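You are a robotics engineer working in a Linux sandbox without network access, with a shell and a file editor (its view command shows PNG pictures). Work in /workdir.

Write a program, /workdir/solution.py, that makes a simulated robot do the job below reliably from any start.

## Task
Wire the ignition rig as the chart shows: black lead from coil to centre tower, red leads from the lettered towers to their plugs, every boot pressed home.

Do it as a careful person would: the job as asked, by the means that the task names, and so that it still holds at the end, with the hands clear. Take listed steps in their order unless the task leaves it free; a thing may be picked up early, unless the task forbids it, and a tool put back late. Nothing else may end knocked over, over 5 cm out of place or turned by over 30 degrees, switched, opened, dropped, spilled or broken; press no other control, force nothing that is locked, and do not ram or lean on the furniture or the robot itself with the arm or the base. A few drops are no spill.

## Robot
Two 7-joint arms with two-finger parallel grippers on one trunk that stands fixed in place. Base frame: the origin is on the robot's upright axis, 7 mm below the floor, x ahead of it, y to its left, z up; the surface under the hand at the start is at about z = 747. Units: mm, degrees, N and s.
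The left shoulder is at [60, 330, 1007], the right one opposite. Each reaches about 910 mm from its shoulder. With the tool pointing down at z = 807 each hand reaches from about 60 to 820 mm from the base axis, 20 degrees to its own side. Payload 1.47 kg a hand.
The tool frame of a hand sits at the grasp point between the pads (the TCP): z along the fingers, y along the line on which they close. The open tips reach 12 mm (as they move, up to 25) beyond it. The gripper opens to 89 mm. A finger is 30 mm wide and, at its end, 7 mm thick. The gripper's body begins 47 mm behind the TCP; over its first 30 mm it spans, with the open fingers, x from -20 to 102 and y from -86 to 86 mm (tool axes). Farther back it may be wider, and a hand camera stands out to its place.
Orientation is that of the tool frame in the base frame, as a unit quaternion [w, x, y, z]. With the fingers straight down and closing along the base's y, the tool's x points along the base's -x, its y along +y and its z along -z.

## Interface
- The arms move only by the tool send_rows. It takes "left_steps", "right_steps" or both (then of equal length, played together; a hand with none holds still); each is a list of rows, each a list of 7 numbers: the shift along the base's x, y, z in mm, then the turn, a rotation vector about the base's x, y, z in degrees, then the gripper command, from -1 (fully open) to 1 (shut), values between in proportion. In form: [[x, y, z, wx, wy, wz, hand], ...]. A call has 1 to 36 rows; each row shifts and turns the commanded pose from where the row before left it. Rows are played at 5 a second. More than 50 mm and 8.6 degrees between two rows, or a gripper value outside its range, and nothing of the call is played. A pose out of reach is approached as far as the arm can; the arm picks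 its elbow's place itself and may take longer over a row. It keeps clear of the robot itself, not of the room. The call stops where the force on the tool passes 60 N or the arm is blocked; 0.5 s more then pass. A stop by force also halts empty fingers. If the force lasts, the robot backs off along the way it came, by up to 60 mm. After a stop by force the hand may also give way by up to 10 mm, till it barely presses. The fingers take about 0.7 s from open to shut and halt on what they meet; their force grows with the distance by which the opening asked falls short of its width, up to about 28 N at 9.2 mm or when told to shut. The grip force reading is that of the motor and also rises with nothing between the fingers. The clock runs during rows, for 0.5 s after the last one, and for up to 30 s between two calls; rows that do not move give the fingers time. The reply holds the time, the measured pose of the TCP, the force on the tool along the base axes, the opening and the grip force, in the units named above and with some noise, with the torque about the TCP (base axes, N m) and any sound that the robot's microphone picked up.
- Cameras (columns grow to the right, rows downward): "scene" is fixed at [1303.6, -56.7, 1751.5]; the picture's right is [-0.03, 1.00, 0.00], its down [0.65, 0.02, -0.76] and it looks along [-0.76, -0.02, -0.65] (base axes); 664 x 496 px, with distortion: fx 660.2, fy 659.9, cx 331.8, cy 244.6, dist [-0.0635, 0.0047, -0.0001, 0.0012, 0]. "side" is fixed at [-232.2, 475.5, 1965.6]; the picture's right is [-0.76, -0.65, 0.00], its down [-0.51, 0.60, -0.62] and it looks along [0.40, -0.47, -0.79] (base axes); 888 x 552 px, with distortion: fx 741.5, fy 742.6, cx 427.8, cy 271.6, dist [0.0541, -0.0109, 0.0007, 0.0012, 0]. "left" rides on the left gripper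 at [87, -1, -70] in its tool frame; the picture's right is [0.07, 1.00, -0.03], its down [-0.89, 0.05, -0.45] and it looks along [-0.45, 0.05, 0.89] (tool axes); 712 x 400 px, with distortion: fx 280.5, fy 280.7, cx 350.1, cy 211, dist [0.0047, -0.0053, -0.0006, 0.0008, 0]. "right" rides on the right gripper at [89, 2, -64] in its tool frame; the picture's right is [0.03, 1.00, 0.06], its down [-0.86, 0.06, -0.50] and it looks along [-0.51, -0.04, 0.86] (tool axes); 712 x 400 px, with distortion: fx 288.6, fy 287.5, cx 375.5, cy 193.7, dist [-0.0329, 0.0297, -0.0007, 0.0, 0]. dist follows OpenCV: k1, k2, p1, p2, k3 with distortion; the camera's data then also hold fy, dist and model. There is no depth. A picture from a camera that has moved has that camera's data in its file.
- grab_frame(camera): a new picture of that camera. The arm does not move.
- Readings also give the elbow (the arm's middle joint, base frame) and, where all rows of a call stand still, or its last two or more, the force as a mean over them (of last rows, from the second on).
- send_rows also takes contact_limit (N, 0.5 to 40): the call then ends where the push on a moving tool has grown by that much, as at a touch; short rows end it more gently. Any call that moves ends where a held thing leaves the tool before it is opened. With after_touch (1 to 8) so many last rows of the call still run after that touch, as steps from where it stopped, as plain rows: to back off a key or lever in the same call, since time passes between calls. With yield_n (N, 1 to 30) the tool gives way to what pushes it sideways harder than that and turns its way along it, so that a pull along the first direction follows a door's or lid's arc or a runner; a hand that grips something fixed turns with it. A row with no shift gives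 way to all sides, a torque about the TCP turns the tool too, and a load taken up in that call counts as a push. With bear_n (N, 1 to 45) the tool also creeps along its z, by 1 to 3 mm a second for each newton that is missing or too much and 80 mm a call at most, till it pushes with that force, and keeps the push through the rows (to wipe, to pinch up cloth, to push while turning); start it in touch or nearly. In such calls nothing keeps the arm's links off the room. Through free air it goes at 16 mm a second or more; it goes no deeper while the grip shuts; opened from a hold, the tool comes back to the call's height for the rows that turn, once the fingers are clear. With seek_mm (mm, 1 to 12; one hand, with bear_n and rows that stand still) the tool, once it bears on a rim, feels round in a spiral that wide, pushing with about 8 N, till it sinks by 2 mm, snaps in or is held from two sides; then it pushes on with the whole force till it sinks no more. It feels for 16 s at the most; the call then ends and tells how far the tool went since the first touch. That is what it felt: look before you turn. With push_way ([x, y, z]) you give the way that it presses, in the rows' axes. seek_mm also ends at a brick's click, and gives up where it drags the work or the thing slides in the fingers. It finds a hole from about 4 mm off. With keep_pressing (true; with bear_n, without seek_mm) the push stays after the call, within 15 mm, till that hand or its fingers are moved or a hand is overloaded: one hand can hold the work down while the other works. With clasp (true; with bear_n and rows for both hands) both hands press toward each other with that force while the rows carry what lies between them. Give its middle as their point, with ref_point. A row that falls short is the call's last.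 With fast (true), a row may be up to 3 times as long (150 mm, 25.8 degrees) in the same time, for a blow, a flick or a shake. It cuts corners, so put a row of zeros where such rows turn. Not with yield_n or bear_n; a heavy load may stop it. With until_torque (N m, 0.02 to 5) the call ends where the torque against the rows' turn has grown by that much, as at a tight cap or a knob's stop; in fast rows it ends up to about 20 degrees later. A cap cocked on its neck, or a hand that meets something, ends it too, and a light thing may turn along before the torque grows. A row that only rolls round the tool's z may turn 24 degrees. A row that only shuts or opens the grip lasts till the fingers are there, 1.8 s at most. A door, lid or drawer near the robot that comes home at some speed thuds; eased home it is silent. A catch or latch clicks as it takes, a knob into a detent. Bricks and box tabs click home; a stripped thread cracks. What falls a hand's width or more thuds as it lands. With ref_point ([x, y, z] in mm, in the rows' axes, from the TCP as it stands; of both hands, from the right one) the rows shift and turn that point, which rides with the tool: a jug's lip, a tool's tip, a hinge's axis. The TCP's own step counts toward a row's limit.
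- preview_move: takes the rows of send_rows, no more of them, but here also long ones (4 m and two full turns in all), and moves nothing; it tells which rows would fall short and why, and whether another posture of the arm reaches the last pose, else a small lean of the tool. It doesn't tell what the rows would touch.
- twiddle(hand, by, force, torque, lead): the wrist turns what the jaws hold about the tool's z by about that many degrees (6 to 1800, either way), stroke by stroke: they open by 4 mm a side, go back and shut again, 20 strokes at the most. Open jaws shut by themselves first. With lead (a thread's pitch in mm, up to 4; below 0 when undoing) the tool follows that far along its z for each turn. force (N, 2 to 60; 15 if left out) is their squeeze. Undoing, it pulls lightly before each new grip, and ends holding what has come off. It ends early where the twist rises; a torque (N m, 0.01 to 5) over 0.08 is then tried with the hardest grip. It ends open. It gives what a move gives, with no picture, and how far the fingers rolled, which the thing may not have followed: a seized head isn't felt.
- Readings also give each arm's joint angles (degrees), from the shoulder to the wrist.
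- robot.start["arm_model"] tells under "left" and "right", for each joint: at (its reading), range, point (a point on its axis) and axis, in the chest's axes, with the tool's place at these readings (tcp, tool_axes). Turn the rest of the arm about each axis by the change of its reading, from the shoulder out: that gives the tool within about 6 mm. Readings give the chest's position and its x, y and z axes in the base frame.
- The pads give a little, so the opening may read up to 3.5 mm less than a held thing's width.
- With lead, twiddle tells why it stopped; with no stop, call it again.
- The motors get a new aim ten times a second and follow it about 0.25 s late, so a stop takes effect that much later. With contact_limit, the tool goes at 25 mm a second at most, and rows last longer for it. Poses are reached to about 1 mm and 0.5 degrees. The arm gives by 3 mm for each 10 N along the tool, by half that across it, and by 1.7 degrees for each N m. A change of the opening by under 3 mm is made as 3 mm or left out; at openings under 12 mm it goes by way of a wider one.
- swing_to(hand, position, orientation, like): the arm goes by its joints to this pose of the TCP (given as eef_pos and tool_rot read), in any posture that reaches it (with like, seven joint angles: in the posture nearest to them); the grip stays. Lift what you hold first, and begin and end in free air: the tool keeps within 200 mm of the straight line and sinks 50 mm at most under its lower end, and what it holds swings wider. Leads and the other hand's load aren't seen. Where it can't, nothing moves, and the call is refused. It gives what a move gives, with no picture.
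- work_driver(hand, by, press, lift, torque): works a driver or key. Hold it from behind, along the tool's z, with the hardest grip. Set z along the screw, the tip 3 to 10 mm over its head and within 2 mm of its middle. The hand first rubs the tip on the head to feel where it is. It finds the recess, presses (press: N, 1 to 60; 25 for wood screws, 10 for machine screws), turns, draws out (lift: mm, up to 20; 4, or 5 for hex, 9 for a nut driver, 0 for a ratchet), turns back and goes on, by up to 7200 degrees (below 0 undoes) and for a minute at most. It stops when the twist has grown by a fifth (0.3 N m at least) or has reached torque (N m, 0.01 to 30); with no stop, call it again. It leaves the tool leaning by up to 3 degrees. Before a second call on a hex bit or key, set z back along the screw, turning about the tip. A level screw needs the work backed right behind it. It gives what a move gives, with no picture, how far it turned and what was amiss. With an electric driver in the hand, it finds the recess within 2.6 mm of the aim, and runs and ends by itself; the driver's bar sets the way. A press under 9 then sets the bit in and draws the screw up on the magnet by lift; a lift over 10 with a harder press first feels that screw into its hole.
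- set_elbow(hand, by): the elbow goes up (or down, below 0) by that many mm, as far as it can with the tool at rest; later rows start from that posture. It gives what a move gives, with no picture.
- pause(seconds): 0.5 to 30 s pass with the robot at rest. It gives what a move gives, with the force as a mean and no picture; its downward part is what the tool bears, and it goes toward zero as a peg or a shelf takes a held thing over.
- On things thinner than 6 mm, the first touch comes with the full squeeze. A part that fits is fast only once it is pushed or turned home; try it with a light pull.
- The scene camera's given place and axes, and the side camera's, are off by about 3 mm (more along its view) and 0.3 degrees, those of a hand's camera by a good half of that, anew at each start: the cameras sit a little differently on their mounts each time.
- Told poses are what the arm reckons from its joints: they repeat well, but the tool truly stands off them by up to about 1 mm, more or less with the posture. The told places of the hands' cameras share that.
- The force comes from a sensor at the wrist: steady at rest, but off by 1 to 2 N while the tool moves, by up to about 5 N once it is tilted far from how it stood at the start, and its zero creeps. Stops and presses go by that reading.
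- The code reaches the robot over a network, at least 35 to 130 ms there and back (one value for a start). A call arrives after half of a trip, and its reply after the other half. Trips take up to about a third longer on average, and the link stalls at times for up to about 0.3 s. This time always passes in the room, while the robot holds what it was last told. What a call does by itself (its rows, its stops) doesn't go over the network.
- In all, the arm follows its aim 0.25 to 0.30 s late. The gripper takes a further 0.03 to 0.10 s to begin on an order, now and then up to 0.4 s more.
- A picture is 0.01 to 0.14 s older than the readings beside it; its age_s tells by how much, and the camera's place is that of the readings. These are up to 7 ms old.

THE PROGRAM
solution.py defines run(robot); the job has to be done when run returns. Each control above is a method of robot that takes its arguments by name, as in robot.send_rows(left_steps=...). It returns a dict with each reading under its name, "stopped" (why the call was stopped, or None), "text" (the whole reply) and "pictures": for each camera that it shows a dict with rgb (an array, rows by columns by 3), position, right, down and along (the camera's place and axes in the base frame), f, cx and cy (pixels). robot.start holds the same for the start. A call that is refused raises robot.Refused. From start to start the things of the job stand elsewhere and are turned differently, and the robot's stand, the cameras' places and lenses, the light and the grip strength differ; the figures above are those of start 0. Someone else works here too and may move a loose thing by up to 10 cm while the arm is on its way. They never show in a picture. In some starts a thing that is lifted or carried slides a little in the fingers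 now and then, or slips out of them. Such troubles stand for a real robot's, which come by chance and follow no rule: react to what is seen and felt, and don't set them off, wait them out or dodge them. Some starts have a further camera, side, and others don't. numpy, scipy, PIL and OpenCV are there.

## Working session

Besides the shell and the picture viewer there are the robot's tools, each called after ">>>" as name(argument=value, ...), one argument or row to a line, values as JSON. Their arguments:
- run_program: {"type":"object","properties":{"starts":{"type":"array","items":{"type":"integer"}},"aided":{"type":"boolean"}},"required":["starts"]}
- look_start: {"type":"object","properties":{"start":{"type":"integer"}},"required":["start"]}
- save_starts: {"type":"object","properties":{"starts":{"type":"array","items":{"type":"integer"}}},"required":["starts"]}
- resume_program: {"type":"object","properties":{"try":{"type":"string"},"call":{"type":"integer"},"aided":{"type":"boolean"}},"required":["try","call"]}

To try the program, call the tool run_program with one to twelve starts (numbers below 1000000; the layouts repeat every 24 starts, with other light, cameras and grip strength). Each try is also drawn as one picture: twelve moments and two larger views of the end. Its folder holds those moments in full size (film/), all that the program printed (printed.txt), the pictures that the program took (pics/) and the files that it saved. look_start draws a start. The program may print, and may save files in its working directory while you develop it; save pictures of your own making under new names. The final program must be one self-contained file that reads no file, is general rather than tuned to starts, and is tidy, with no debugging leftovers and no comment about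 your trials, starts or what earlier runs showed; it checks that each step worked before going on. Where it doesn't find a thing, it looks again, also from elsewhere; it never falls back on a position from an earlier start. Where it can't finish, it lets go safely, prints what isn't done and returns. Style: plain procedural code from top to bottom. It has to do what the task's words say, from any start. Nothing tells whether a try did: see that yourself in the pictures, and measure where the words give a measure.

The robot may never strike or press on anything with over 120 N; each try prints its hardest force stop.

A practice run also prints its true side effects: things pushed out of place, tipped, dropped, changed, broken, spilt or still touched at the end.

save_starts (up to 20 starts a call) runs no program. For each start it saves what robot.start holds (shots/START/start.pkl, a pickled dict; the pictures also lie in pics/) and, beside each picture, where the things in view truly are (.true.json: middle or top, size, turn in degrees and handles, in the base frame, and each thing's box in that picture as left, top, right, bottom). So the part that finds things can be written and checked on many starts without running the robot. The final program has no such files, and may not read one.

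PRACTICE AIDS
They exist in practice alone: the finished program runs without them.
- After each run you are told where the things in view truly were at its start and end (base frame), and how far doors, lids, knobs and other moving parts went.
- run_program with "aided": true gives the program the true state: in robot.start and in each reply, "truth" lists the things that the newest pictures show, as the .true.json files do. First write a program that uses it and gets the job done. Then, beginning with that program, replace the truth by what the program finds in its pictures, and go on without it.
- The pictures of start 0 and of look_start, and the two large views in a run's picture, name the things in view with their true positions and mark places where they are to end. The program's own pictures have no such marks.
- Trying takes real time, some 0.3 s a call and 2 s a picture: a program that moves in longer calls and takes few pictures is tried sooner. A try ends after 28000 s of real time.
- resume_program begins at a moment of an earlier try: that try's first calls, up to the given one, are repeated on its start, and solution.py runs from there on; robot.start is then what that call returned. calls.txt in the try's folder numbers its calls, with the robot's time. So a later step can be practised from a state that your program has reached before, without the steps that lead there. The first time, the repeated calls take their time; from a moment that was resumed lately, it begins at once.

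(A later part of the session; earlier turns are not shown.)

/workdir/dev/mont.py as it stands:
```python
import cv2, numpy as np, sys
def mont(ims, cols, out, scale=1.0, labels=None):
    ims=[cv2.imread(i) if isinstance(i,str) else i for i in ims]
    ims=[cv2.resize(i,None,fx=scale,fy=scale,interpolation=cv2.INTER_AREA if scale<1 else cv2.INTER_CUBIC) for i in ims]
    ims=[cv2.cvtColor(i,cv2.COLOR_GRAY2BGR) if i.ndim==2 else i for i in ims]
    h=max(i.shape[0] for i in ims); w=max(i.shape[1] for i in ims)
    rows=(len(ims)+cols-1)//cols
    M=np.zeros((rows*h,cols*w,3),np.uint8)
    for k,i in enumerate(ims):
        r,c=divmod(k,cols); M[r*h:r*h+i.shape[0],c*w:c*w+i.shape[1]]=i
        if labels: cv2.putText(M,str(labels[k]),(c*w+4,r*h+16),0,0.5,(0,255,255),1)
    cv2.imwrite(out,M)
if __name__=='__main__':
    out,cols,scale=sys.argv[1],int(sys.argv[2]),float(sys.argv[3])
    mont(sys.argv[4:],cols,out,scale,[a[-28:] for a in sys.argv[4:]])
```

View /workdir/v/a.png

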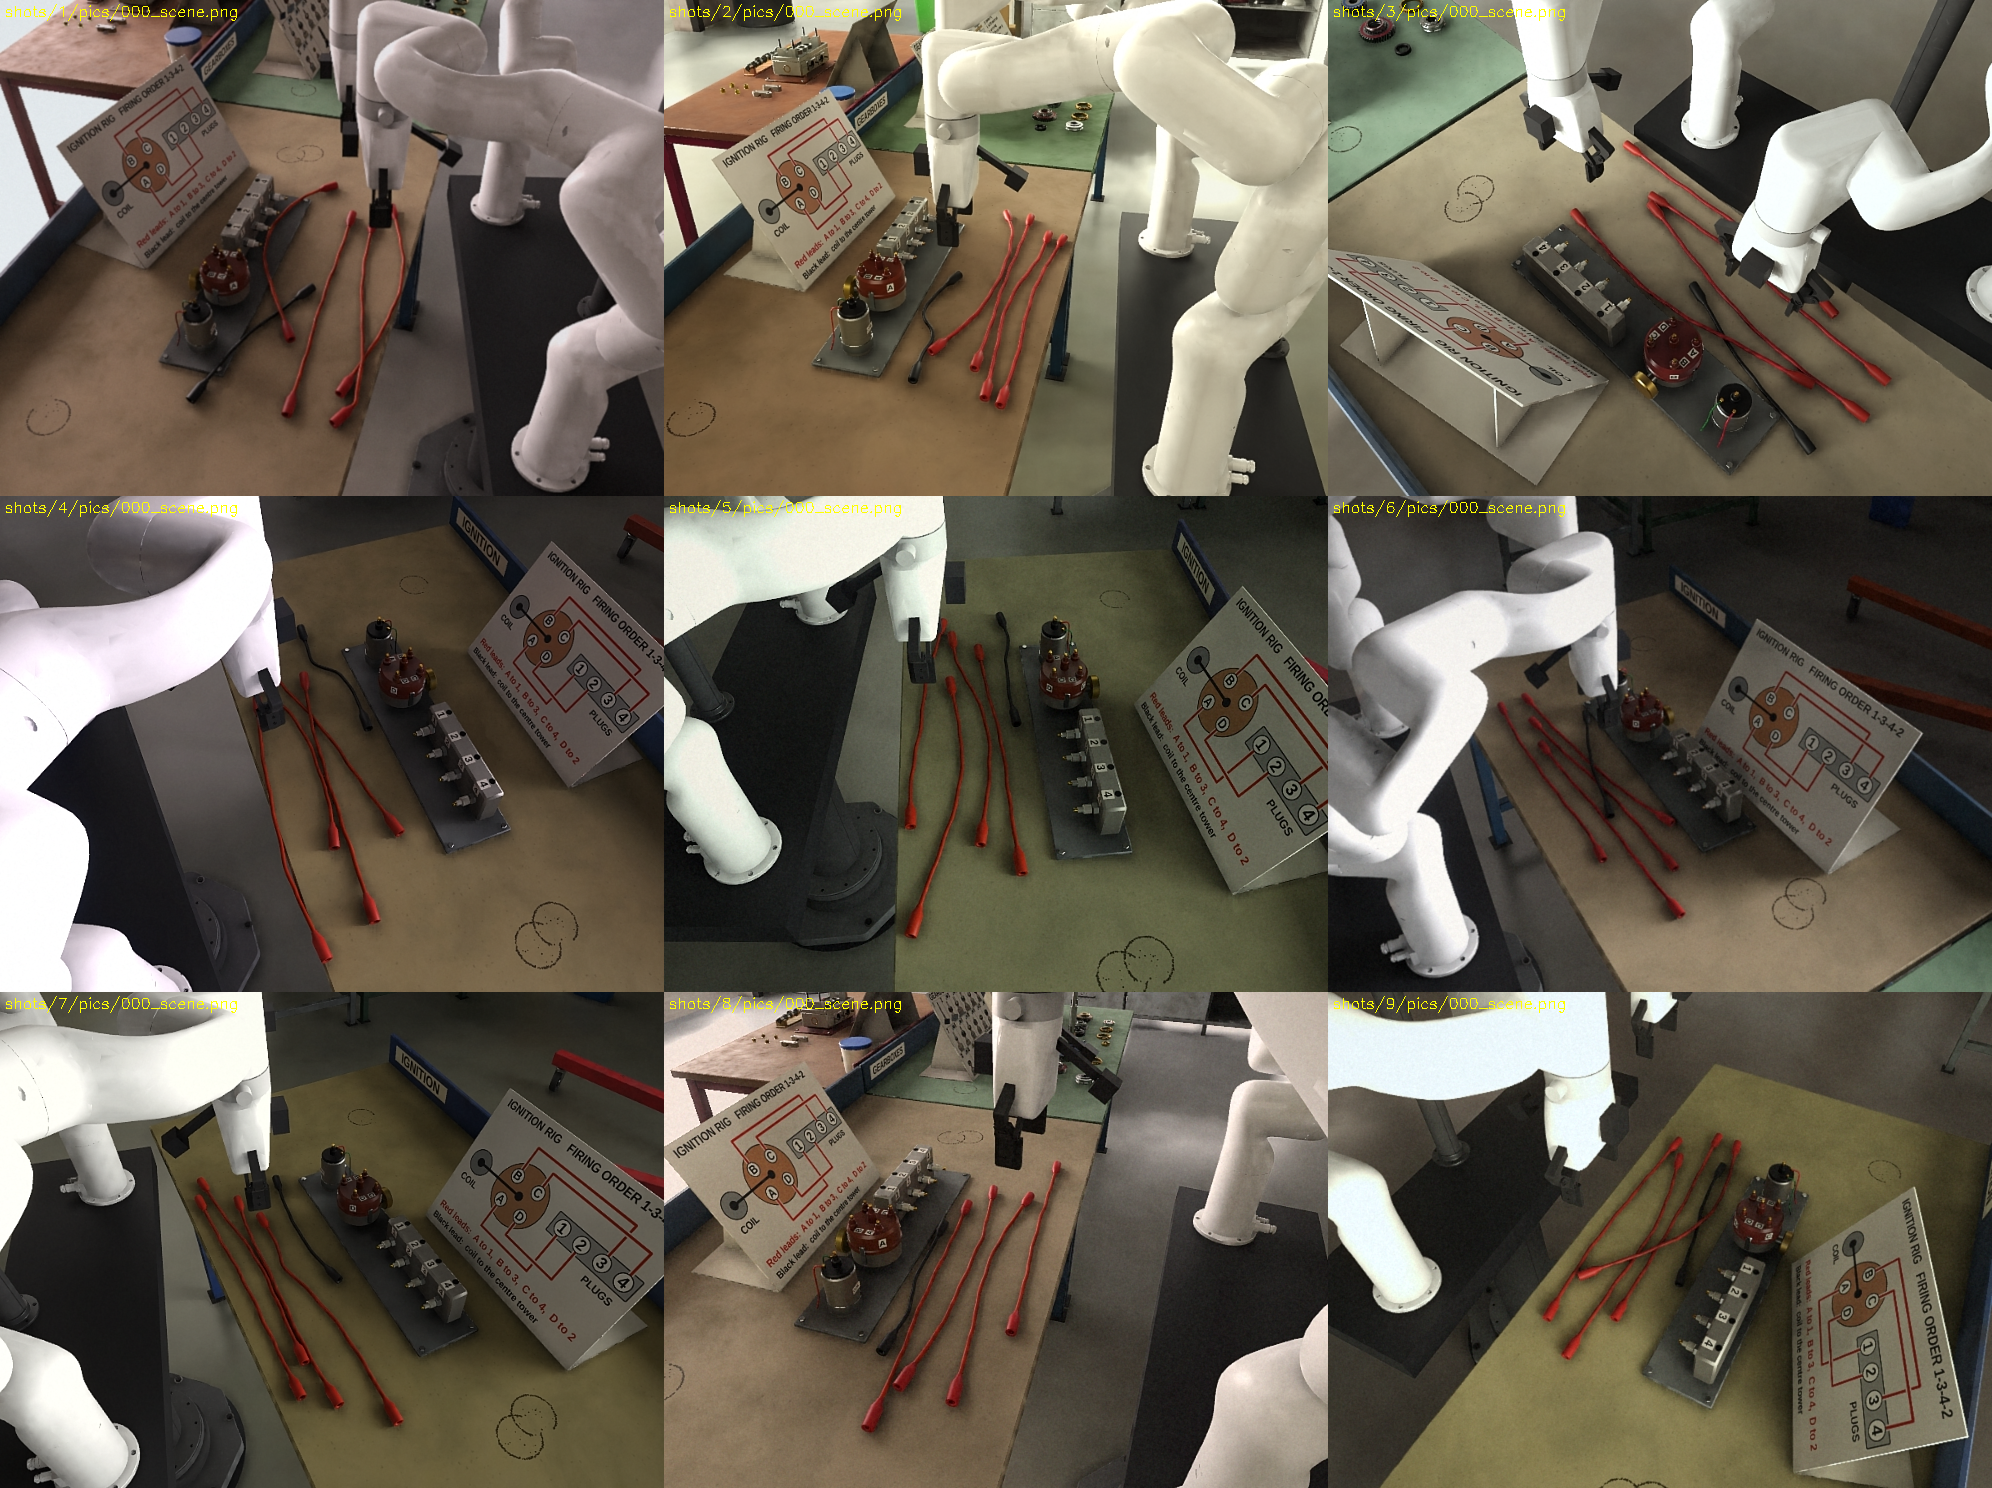

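View /workdir/v/b.png

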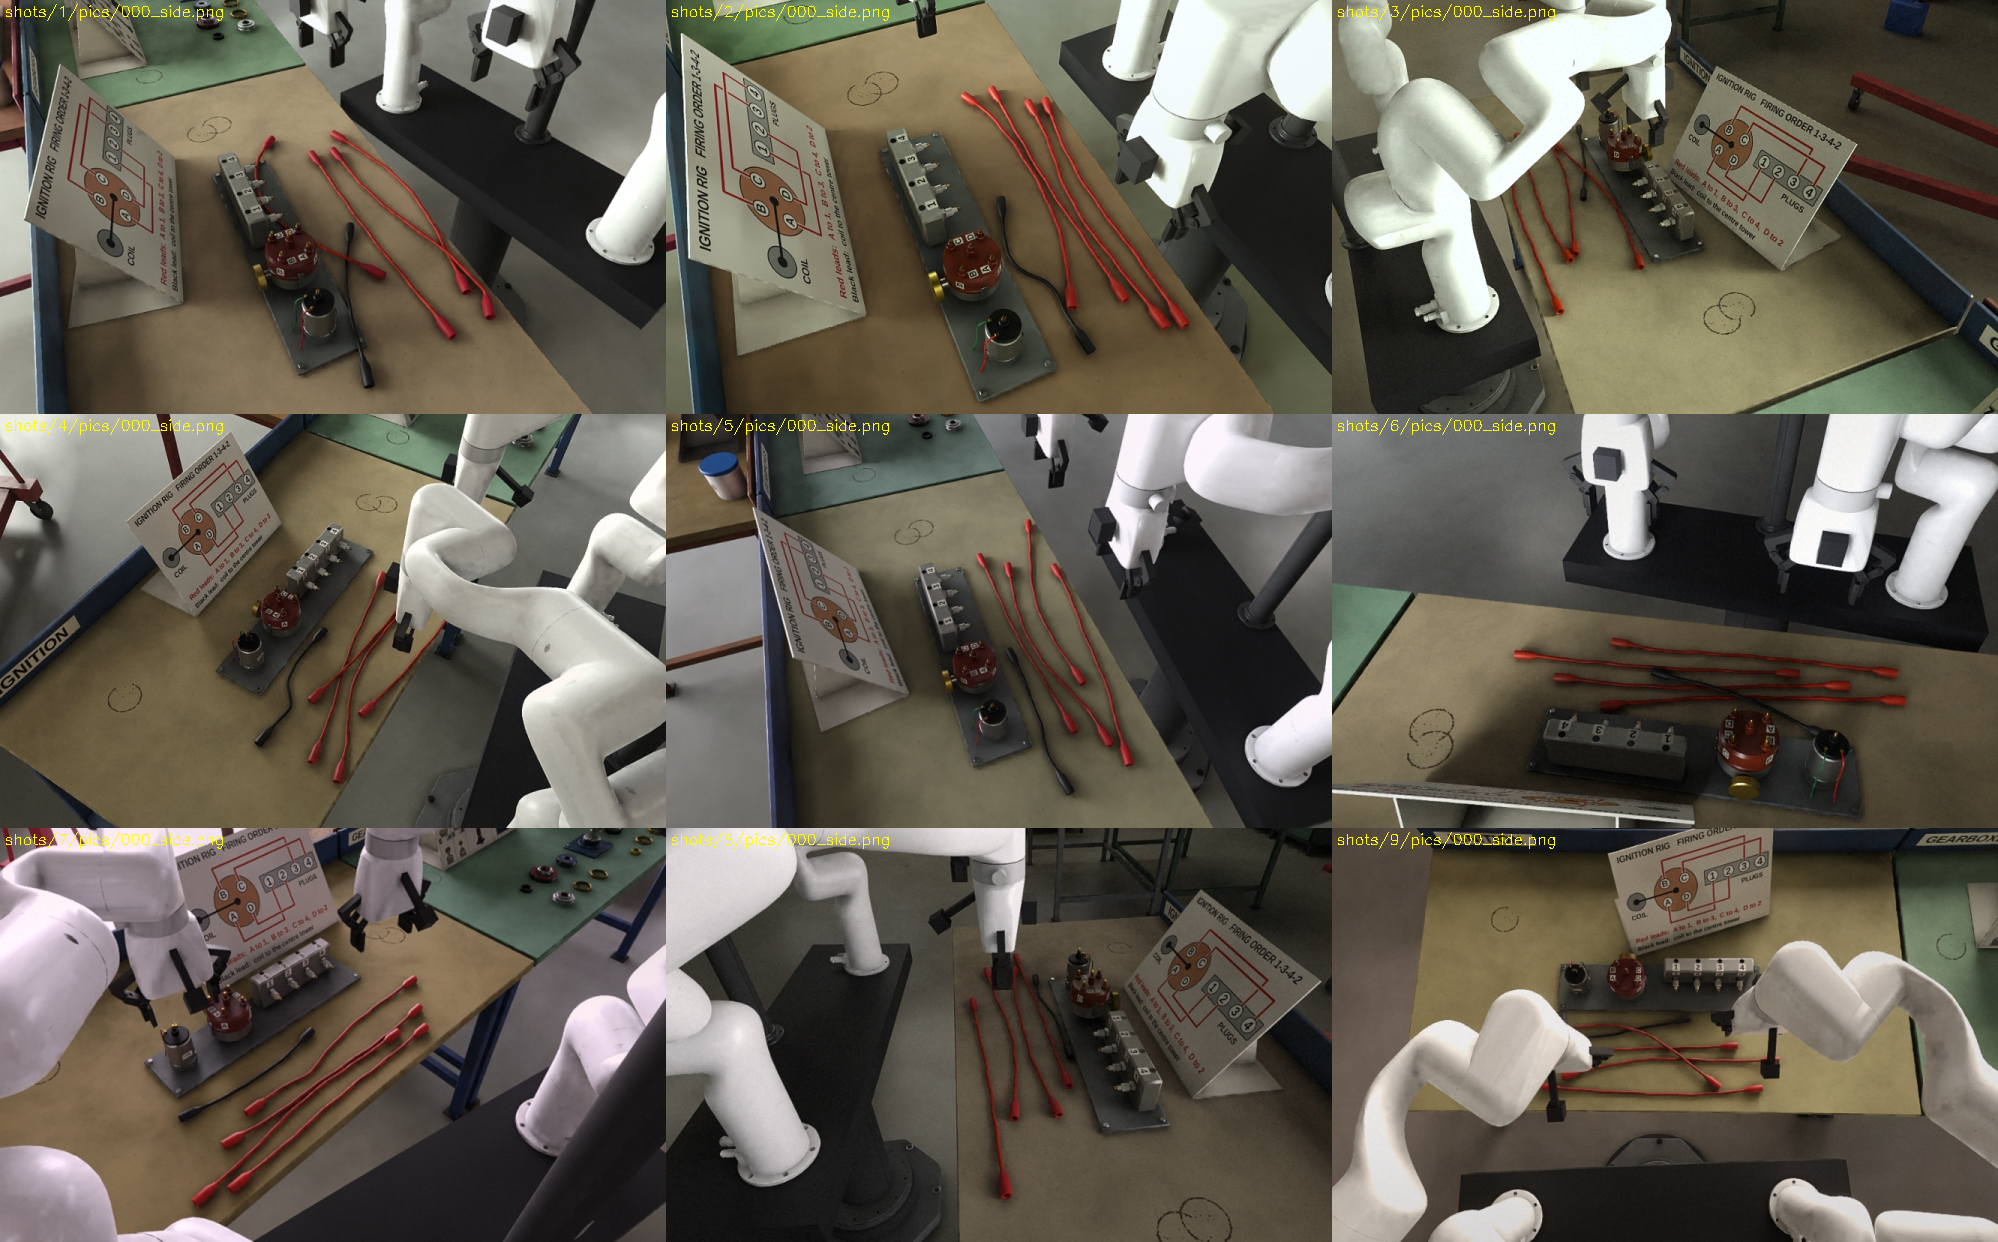

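View /workdir/v/c.png

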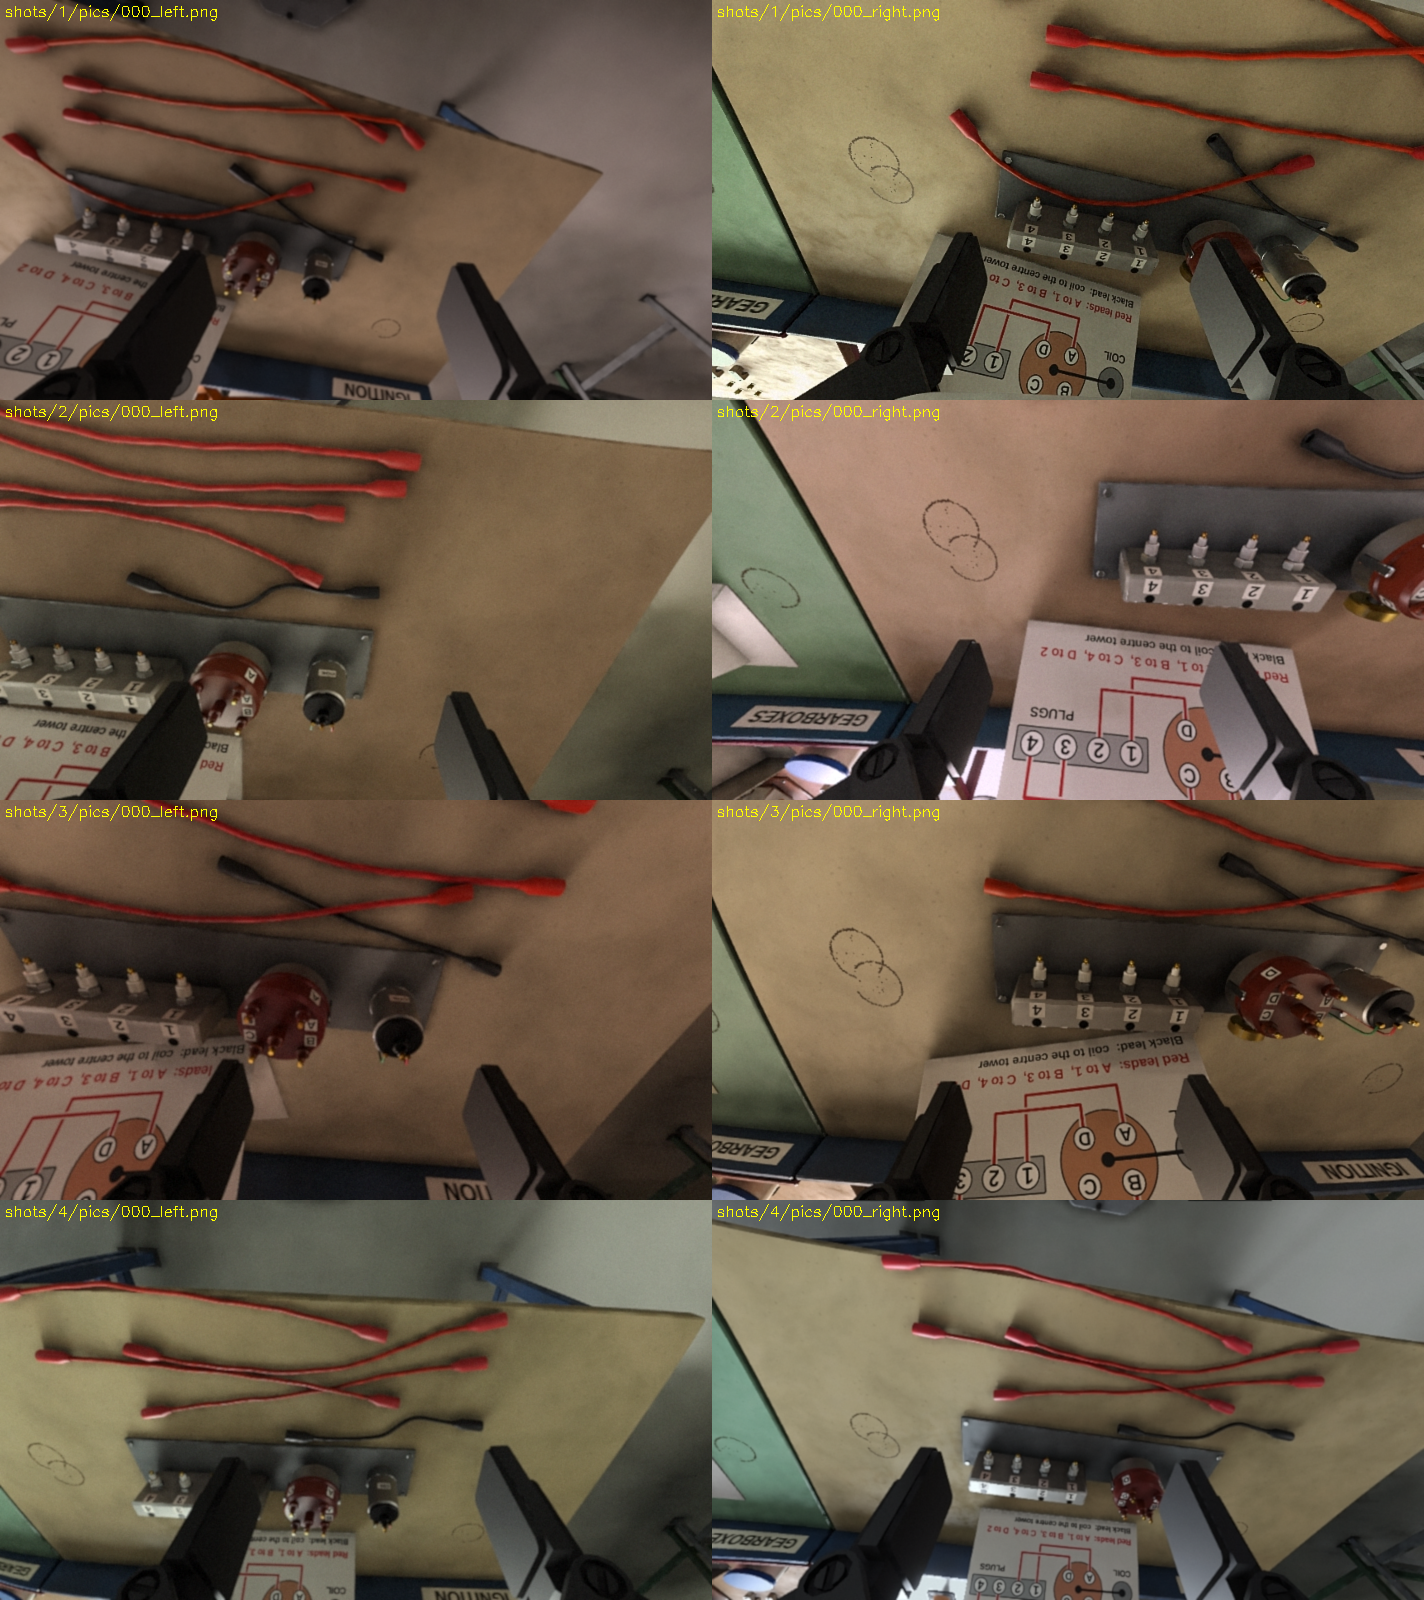

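```bash
cd /workdir; python3 dev/mont.py v/a.png 3 1 shots/{10,11,13,14,15,16,17,18,19,20,21,22}/pics/000_scene.png
python3 - <<'E'
import pickle,json,glob,numpy as np
for s in list(range(12))+list(range(13,23)):
    st=pickle.load(open(f'shots/{s}/start.pkl','rb'))
    th={}
    for f in glob.glob(f'shots/{s}/pics/*.true.json'):
        for t in json.load(open(f))['things']:
            th[(t['name'],tuple(t['centre']))]=t
    print(s,st['left_eef_pos'],st['left_tool_rot'],st['right_eef_pos'],st['right_tool_rot'],st['chest position'],{k:v['rgb'].shape[:2] for k,v in st['pictures'].items()}, st['pictures']['left']['f'],st['pictures']['right']['f'])
    print('   ',[(k[0][0],)+tuple(int(x) for x in k[1]) for k in th if 'boot' in k[0]],set(tuple(t['size']) for t in th.values() if 'boot' in t['name']))
    print('   ',[(t['name'],t['centre'],t.get('yaw'),t.get('foot_top_z'),t.get('size')) for t in th.values() if 'lead' not in t['name']])
E
```

```text
0 [528.1, 76.4, 1113.9] [-0.001, -0.001, 1.0, 0.001] [366.5, -282.5, 1085.2] [0.0, 0.001, 1.0, 0.001] [0.0, 0.2, 1006.8] {'scene': (496, 664), 'right': (400, 712), 'left': (400, 712), 'side': (552, 888)} 280.5 288.6
    [('b', 431, 171, 756), ('b', 391, -127, 756), ('r', 229, 142, 756), ('r', 219, -348, 756), ('r', 393, 231, 756), ('r', 334, -259, 757), ('r', 233, 63, 756), ('r', 366, -421, 756), ('r', 470, 283, 756), ('r', 424, -226, 756)] {(19.0, 19.0, 50.0)}
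    [('wiring chart', [709.0, -256.0, 882.0], -92.0, [747.0, 1016.0], [426.0, 195.0, 269.0])]
1 [358.0, 158.9, 1137.6] [0.001, 0.001, 1.0, 0.001] [411.2, -212.2, 1057.8] [0.0, 0.0, 1.0, -0.001] [0.0, -0.0, 1007.0] {'scene': (496, 664), 'right': (400, 712), 'left': (400, 712), 'side': (552, 888)} 274.4 281.9
    [('b', 663, 233, 760), ('b', 494, -17, 759), ('r', 402, 208, 759), ('r', 308, -283, 759), ('r', 406, 273, 759), ('r', 357, -231, 759), ('r', 519, 86, 760), ('r', 465, -371, 760), ('r', 498, 253, 759), ('r', 407, -253, 759)] {(19.0, 19.0, 48.0)}
    []
2 [435.4, 156.5, 1031.7] [0.001, 0.001, 1.0, 0.001] [548.2, -338.2, 1023.4] [0.0, 0.0, 1.0, -0.001] [-0.1, -0.2, 1007.0] {'scene': (496, 664), 'right': (400, 712), 'left': (400, 712), 'side': (552, 888)} 298.4 275.7
    [('b', 508, 186, 743), ('b', 508, -98, 743), ('r', 349, 217, 743), ('r', 298, -290, 743), ('r', 379, 205, 743), ('r', 332, -301, 743), ('r', 409, 138, 743), ('r', 382, -373, 743), ('r', 486, 112, 743), ('r', 437, -383, 743)] {(17.0, 17.0, 45.0)}
    [('wiring chart', [871.0, -241.0, 873.0], -98.0, [735.0, 1012.0], [438.0, 201.0, 277.0])]
3 [462.3, 29.2, 1002.5] [0.0, 0.0, 1.0, 0.0] [479.7, -308.3, 1036.3] [0.001, 0.0, 1.0, -0.002] [0.2, -0.1, 1007.0] {'scene': (496, 664), 'right': (400, 712), 'left': (400, 712), 'side': (552, 888)} 274.7 280.8
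    [('b', 513, 185, 751), ('b', 410, -98, 751), ('r', 284, 94, 751), ('r', 222, -413, 751), ('r', 340, 223, 751), ('r', 292, -286, 751), ('r', 418, 225, 751), ('r', 316, -273, 751), ('r', 430, 129, 751), ('r', 426, -377, 751)] {(18.0, 18.0, 46.0)}
    [('wiring chart', [760.0, -318.0, 878.0], -83.0, [742.0, 1015.0], [431.0, 198.0, 272.0])]
4 [368.6, 132.3, 1085.3] [0.0, 0.0, 1.0, 0.0] [365.8, -139.9, 1112.9] [0.0, 0.0, 1.0, 0.0] [-0.0, -0.0, 1007.0] {'scene': (496, 664), 'right': (400, 712), 'left': (400, 712), 'side': (552, 888)} 286.8 274.6
    [('b', 597, 297, 759), ('b', 606, 6, 759), ('r', 422, 138, 759), ('r', 328, -366, 759), ('r', 419, 300, 759), ('r', 431, -201, 759), ('r', 538, 156, 760), ('r', 428, -347, 759), ('r', 482, 284, 759), ('r', 538, -228, 759)] {(19.0, 19.0, 50.0)}
    []
5 [384.3, 76.0, 1117.8] [0.0, 0.0, 1.0, 0.0] [398.8, -235.7, 1098.1] [0.0, 0.001, 1.0, 0.0] [0.3, -0.0, 1006.9] {'scene': (496, 664), 'right': (400, 712), 'left': (400, 712), 'side': (552, 888)} 276.8 266.8
    [('b', 499, 273, 745), ('b', 522, -29, 745), ('r', 357, 249, 745), ('r', 336, -264, 745), ('r', 390, 52, 745), ('r', 361, -454, 745), ('r', 386, 201, 745), ('r', 461, -299, 745), ('r', 448, 156, 745), ('r', 524, -353, 745)] {(19.0, 19.0, 49.0)}
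    []
6 [454.0, 90.6, 1029.8] [0.0, 0.0, 1.0, 0.0] [406.1, -221.7, 1077.5] [0.0, 0.0, 1.0, 0.0] [0.1, -0.1, 1006.9] {'scene': (496, 664), 'right': (400, 712), 'left': (400, 712), 'side': (552, 888)} 228.2 275.0
    [('b', 494, 148, 741), ('b', 437, -146, 741), ('r', 321, 261, 741), ('r', 379, -246, 741), ('r', 387, 272, 741), ('r', 530, -217, 741), ('r', 373, 84, 741), ('r', 458, -420, 741), ('r', 379, 176, 741), ('r', 493, -321, 741)] {(17.0, 17.0, 44.0)}
    []
7 [412.0, 210.9, 1052.3] [0.0, 0.0, 1.0, 0.0] [370.9, -126.0, 1081.5] [0.0, 0.0, 1.0, 0.0] [-0.0, 0.1, 1007.2] {'scene': (496, 664), 'right': (400, 712), 'left': (400, 712), 'side': (552, 888)} 243.3 272.2
    [('b', 448, 245, 740), ('b', 506, -50, 740), ('r', 267, 221, 740), ('r', 384, -277, 740), ('r', 279, 282, 740), ('r', 404, -213, 740), ('r', 351, 197, 740), ('r', 441, -307, 740), ('r', 395, 130, 740), ('r', 529, -360, 740)] {(18.0, 18.0, 46.0)}
    []
8 [376.1, 110.6, 1089.2] [0.0, 0.0, 1.0, 0.002] [452.6, -187.1, 1024.0] [0.0, 0.001, 1.0, 0.001] [0.1, -0.1, 1007.0] {'scene': (496, 664), 'right': (400, 712), 'left': (400, 712), 'side': (552, 888)} 249.1 287.6
    [('b', 549, 203, 751), ('b', 598, -94, 751), ('r', 380, 92, 751), ('r', 447, -416, 751), ('r', 503, 326, 751), ('r', 581, -181, 751), ('r', 415, 247, 751), ('r', 470, -259, 751), ('r', 492, 252, 751), ('r', 548, -256, 751)] {(19.0, 19.0, 47.0)}
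    []
9 [365.5, 140.4, 1083.5] [0.0, 0.0, 1.0, 0.0] [420.3, -194.3, 1069.5] [0.001, 0.001, 1.0, 0.0] [-0.0, 0.0, 1007.1] {'scene': (496, 664), 'right': (400, 712), 'left': (400, 712), 'side': (552, 888)} 262.1 269.8
    [('b', 491, 216, 740), ('b', 526, -83, 740), ('r', 363, 255, 740), ('r', 339, -256, 740), ('r', 501, 305, 740), ('r', 362, -155, 742), ('r', 394, 204, 740), ('r', 412, -305, 740), ('r', 448, 310, 740), ('r', 453, -203, 740)] {(18.0, 18.0, 46.0)}
    []
10 [441.6, 137.7, 1041.5] [0.0, 0.001, 1.0, 0.0] [408.5, -216.7, 1040.3] [0.0, 0.0, 1.0, 0.0] [-0.0, -0.0, 1007.2] {'scene': (496, 664), 'right': (400, 712), 'left': (400, 712), 'side': (552, 888)} 282.1 273.6
    [('b', 414, 304, 755), ('b', 473, 24, 755), ('r', 287, 95, 755), ('r', 318, -412, 755), ('r', 279, 244, 755), ('r', 348, -263, 755), ('r', 311, 153, 755), ('r', 396, -339, 755), ('r', 345, 257, 755), ('r', 402, -231, 755)] {(18.0, 18.0, 45.0)}
    []
11 [352.1, 170.8, 1113.3] [-0.001, 0.001, 1.0, 0.001] [430.8, -169.3, 1032.9] [0.0, 0.001, 1.0, -0.001] [0.1, 0.1, 1006.9] {'scene': (496, 664), 'right': (400, 712), 'left': (400, 712), 'side': (552, 888)} 271.5 268.3
    [('b', 529, 287, 758), ('b', 458, -4, 760), ('r', 290, 192, 758), ('r', 354, -306, 758), ('r', 421, 351, 758), ('r', 359, -160, 758), ('r', 377, 65, 760), ('r', 448, -444, 758), ('r', 465, 258, 758), ('r', 512, -254, 758)] {(19.0, 19.0, 49.0)}
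    [('wiring chart', [821.0, -131.0, 875.0], -93.0, [750.0, 1000.0], [396.0, 182.0, 251.0])]
13 [369.3, 129.8, 1104.1] [0.0, 0.001, 1.0, 0.0] [400.9, -231.2, 1104.8] [0.001, 0.0, 1.0, 0.001] [-0.0, 0.2, 1007.1] {'scene': (496, 664), 'right': (400, 712), 'left': (400, 712), 'side': (552, 888)} 313.6 254.3
    [('b', 501, 280, 755), ('b', 471, -20, 755), ('r', 326, 156, 755), ('r', 301, -355, 755), ('r', 404, 291, 756), ('r', 217, -146, 751), ('r', 401, 203, 755), ('r', 335, -308, 755), ('r', 583, 180, 763), ('r', 464, -292, 755)] {(19.0, 19.0, 49.0)}
    [('wiring chart', [749.0, -341.0, 888.0], -109.0, [746.0, 1030.0], [449.0, 206.0, 284.0])]
14 [441.7, 140.7, 1033.1] [0.001, 0.0, 1.0, 0.0] [402.2, -229.7, 1093.0] [0.0, 0.001, 1.0, 0.0] [0.1, 0.1, 1007.0] {'scene': (496, 664), 'right': (400, 712), 'left': (400, 712), 'side': (552, 888)} 258.6 263.4
    [('b', 503, 223, 752), ('b', 440, -69, 753), ('r', 370, 317, 752), ('r', 314, -186, 752), ('r', 339, 244, 752), ('r', 378, -264, 752), ('r', 471, 322, 752), ('r', 493, -187, 752), ('r', 426, 236, 752), ('r', 422, -261, 754)] {(17.0, 17.0, 44.0)}
    []
15 [419.3, 195.3, 1095.3] [0.0, 0.0, 1.0, 0.0] [380.5, -93.1, 1059.5] [0.0, 0.0, 1.0, 0.0] [0.1, -0.1, 1006.9] {'scene': (496, 664), 'right': (400, 712), 'left': (400, 712), 'side': (552, 888)} 246.4 296.8
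    [('b', 406, 231, 751), ('b', 448, -67, 751), ('r', 268, 201, 750), ('r', 232, -308, 750), ('r', 305, 307, 750), ('r', 288, -207, 750), ('r', 328, 242, 750), ('r', 336, -272, 750), ('r', 465, 381, 750), ('r', 382, -127, 750)] {(19.0, 19.0, 48.0)}
    [('wiring chart', [761.0, -187.0, 883.0], -96.0, [741.0, 1026.0], [451.0, 207.0, 285.0])]
16 [430.6, 170.1, 1043.3] [0.0, 0.0, 1.0, 0.0] [332.1, -208.1, 1121.9] [0.0, -0.001, 1.0, 0.001] [-0.0, -0.0, 1007.2] {'scene': (496, 664), 'right': (400, 712), 'left': (400, 712), 'side': (552, 888)} 301.3 301.9
    [('b', 509, 91, 745), ('b', 631, -183, 746), ('r', 424, 80, 745), ('r', 655, -377, 745), ('r', 388, 237, 745), ('r', 529, -253, 745), ('r', 463, 118, 745), ('r', 570, -385, 745), ('r', 479, 239, 745), ('r', 665, -240, 745)] {(19.0, 19.0, 48.0)}
    []
17 [371.6, 123.0, 1087.2] [0.0, 0.001, 1.0, 0.0] [433.6, -162.3, 1057.5] [0.0, 0.001, 1.0, 0.0] [-0.0, -0.2, 1006.9] {'scene': (496, 664), 'right': (400, 712), 'left': (400, 712), 'side': (552, 888)} 237.5 266.4
    [('b', 408, 143, 752), ('b', 454, -157, 751), ('r', 291, 237, 751), ('r', 252, -267, 751), ('r', 332, 248, 751), ('r', 331, -266, 751), ('r', 355, 163, 751), ('r', 363, -351, 751), ('r', 412, 231, 751), ('r', 459, -281, 751)] {(19.0, 19.0, 49.0)}
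    [('wiring chart', [782.0, -206.0, 869.0], -76.0, [742.0, 995.0], [401.0, 184.0, 254.0])]
18 [441.7, 138.7, 1060.9] [0.0, 0.0, 1.0, 0.0] [365.9, -138.4, 1100.4] [0.0, 0.0, 1.0, -0.001] [-0.0, 0.1, 1006.9] {'scene': (496, 664), 'right': (400, 712), 'left': (400, 712), 'side': (552, 888)} 250.7 279.7
    [('b', 582, 184, 748), ('b', 612, -111, 746), ('r', 443, 201, 746), ('r', 358, -277, 746), ('r', 521, 265, 747), ('r', 654, -219, 754), ('r', 529, 82, 746), ('r', 597, -423, 746), ('r', 602, 235, 746), ('r', 507, -264, 746)] {(17.0, 17.0, 43.0)}
    []
19 [415.4, 205.0, 1052.1] [0.0, 0.0, 1.0, 0.001] [374.4, -115.4, 1103.5] [0.0, 0.001, 1.0, 0.0] [0.0, -0.1, 1007.0] {'scene': (496, 664), 'right': (400, 712), 'left': (400, 712), 'side': (552, 888)} 257.0 241.6
    [('b', 521, 341, 743), ('b', 512, 52, 743), ('r', 338, 254, 743), ('r', 281, -255, 743), ('r', 433, 393, 743), ('r', 322, -105, 743), ('r', 370, 279, 743), ('r', 343, -219, 743), ('r', 463, 180, 743), ('r', 420, -330, 743)] {(18.0, 18.0, 46.0)}
    []
20 [429.6, 172.4, 1041.6] [0.0, 0.0, 1.0, 0.0] [405.5, -222.7, 1045.7] [0.0, 0.001, 1.0, 0.0] [-0.0, 0.1, 1007.1] {'scene': (496, 664), 'right': (400, 712), 'left': (400, 712), 'side': (552, 888)} 249.5 254.0
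    [('b', 602, 103, 751), ('b', 602, -190, 751), ('r', 422, 50, 752), ('r', 568, -437, 751), ('r', 396, 225, 751), ('r', 505, -278, 751), ('r', 466, 139, 751), ('r', 486, -364, 751), ('r', 524, 235, 751), ('r', 615, -265, 751)] {(19.0, 19.0, 49.0)}
    []
21 [430.9, 169.4, 1053.6] [0.002, 0.0, 1.0, -0.001] [414.5, -205.4, 1088.6] [0.0, 0.0, 1.0, 0.0] [0.0, -0.1, 1007.1] {'scene': (496, 664), 'right': (400, 712), 'left': (400, 712), 'side': (552, 888)} 278.5 232.3
    [('b', 494, 244, 746), ('b', 476, -41, 746), ('r', 267, 156, 746), ('r', 224, -352, 746), ('r', 356, 336, 746), ('r', 371, -169, 746), ('r', 469, 285, 746), ('r', 526, -204, 798), ('r', 403, 170, 746), ('r', 389, -339, 746)] {(17.0, 17.0, 43.0)}
    []
22 [367.6, 281.0, 1091.7] [0.0, 0.0, 1.0, 0.0] [381.6, -88.2, 1114.0] [0.0, 0.0, 1.0, 0.0] [0.2, -0.0, 1007.1] {'scene': (496, 664), 'right': (400, 712), 'left': (400, 712), 'side': (552, 888)} 284.4 227.4
    [('b', 482, 286, 741), ('b', 495, -16, 741), ('r', 305, 318, 741), ('r', 335, -180, 741), ('r', 449, 392, 741), ('r', 334, -109, 741), ('r', 348, 183, 741), ('r', 377, -325, 741), ('r', 343, 287, 742), ('r', 489, -199, 741)] {(19.0, 19.0, 49.0)}
    []
```

View /workdir/v/a.png

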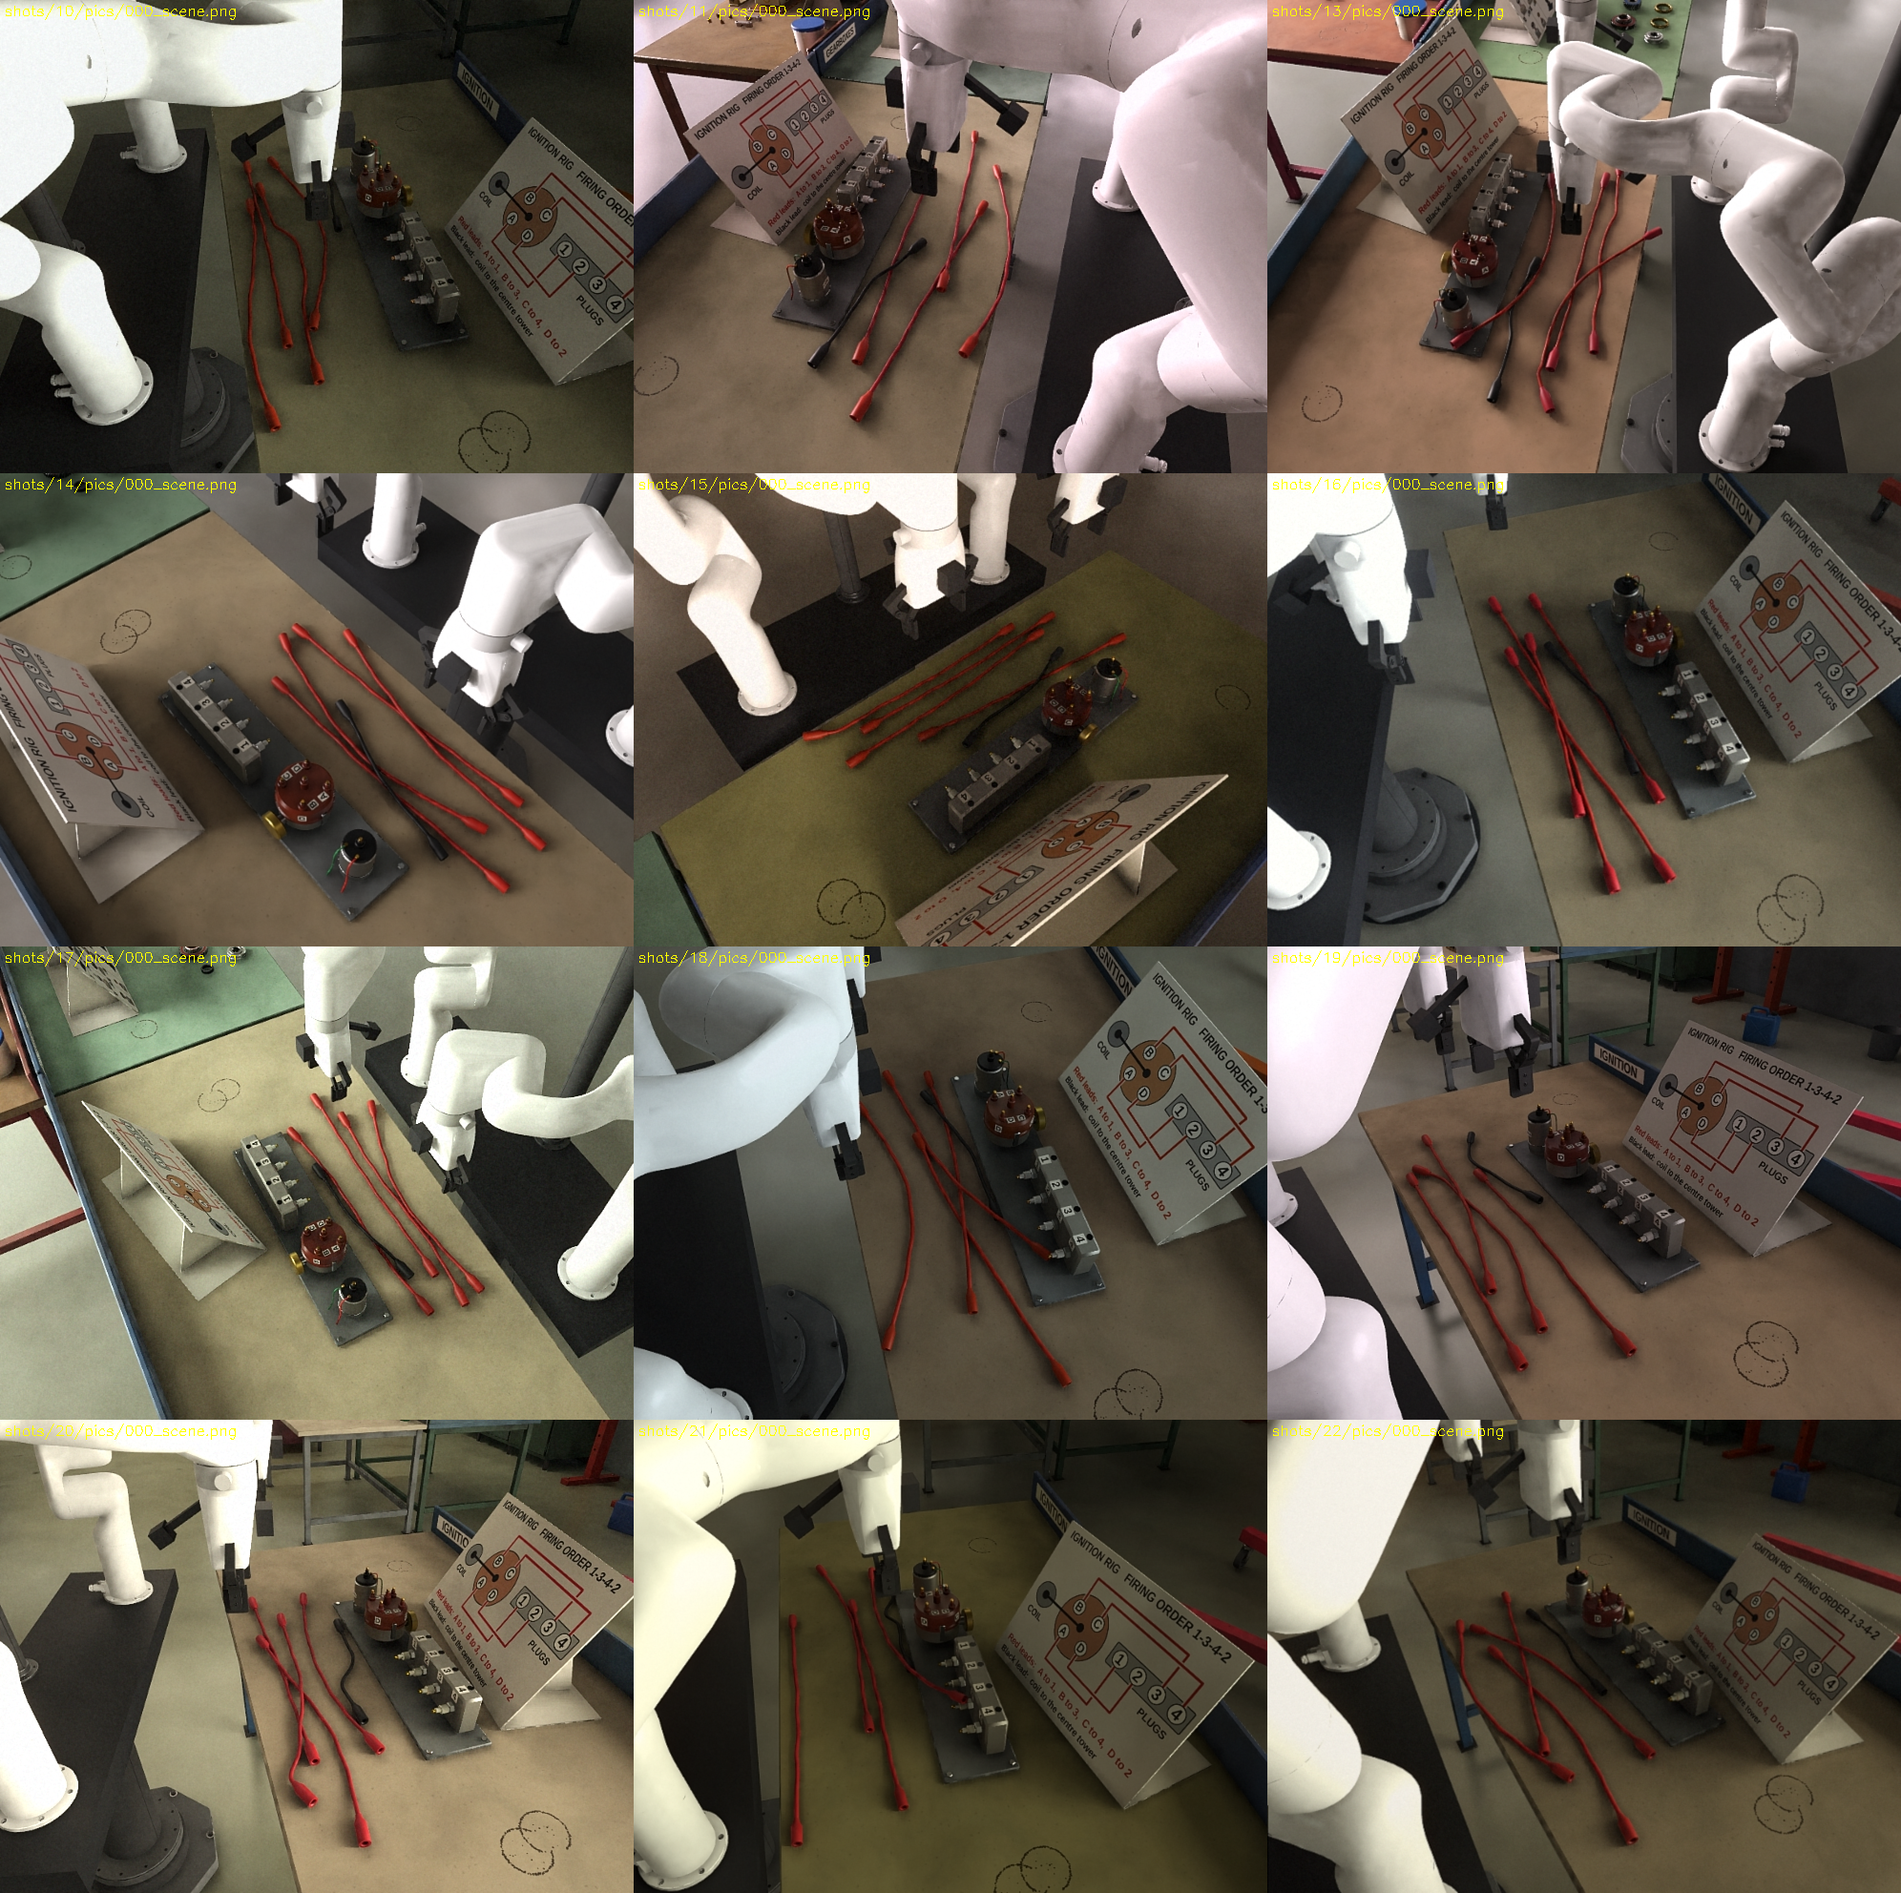

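```bash
cd /workdir; cat > dev/cam.py <<'E'
import numpy as np, cv2, json, pickle
def load(path):
    c=json.load(open(path[:-4]+'.json'))
    for k in ('position','right','down','along','dist'): c[k]=np.array(c[k],float)
    c['rgb']=cv2.imread(path)[...,::-1].copy()
    return c
def K(c): return np.array([[c['f'],0,c['cx']],[0,c['fy'],c['cy']],[0,0,1]])
def R(c): return np.array([c['right'],c['down'],c['along']])
def proj(c,P):
    P=np.asarray(P,float); q=(P-c['position'])@R(c).T
    x,y=q[...,0]/q[...,2],q[...,1]/q[...,2]; k1,k2,p1,p2,k3=c['dist']; r=x*x+y*y
    g=1+k1*r+k2*r*r+k3*r**3
    return np.stack([c['f']*(x*g+2*p1*x*y+p2*(r+2*x*x))+c['cx'],c['fy']*(y*g+p1*(r+2*y*y)+2*p2*x*y)+c['cy']],-1)
def ray(c,uv):
    n=cv2.undistortPoints(np.array(uv,float).reshape(-1,1,2),K(c),c['dist']).reshape(-1,2)
    d=np.c_[n,np.ones(len(n))]@R(c); d/=np.linalg.norm(d,axis=1)[:,None]
    return d[0] if np.ndim(uv)==1 else d
def onz(c,uv,z):
    d=ray(c,uv); return c['position']+d*((z-c['position'][2])/d[...,2])[...,None]
def tri(obs):
    A=np.zeros((3,3));b=np.zeros(3)
    for c,uv in obs:
        d=ray(c,uv);M=np.eye(3)-np.outer(d,d);A+=M;b+=M@c['position']
    p=np.linalg.solve(A,b)
    return p,[np.round(proj(c,p)-uv,1) for c,uv in obs]
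E
cd dev; python3 - <<'E'
from cam import *
np.set_printoptions(precision=1,suppress=True)
L,Rr,S,D=[load(f'../shots/2/pics/000_{n}.png') for n in('left','right','scene','side')]
print('coil',tri([(L,(324,318)),(S,(854-664,298)),(D,((1005-666)/.75,318/.75))]))
print('dist',tri([(S,(881-664,255)),(D,((970-666)/.75,248/.75))]))
print('plug1',tri([(L,(141,253)),(Rr,(1305-712,137))]))
print('plug4',tri([(L,(16,243)),(Rr,(1153-712,132))]))
print(onz(L,(375,229),741),onz(Rr,(1098-712,81),741),onz(Rr,(1094-712,178),741))
E
```

```text
coil (array([626.7, 142.8, 847.7]), [array([-0.6,  2.2]), array([0.8, 1.3]), array([-0.1, -0.2])])
dist (array([621.9,  20. , 859.2]), [array([-1.4,  1.1]), array([ 0.9, -2.7])])
plug1 (array([ 586.6, -104.3,  784.8]), [array([-0.1, -0.7]), array([0.1, 0.8])])
plug4 (array([ 578.8, -269. ,  783.6]), [array([-0.3, -1.1]), array([0.2, 1.3])])
[562.1 206.5 741. ] [ 530.8 -331.6  741. ] [ 661.2 -335.6  741. ]
```

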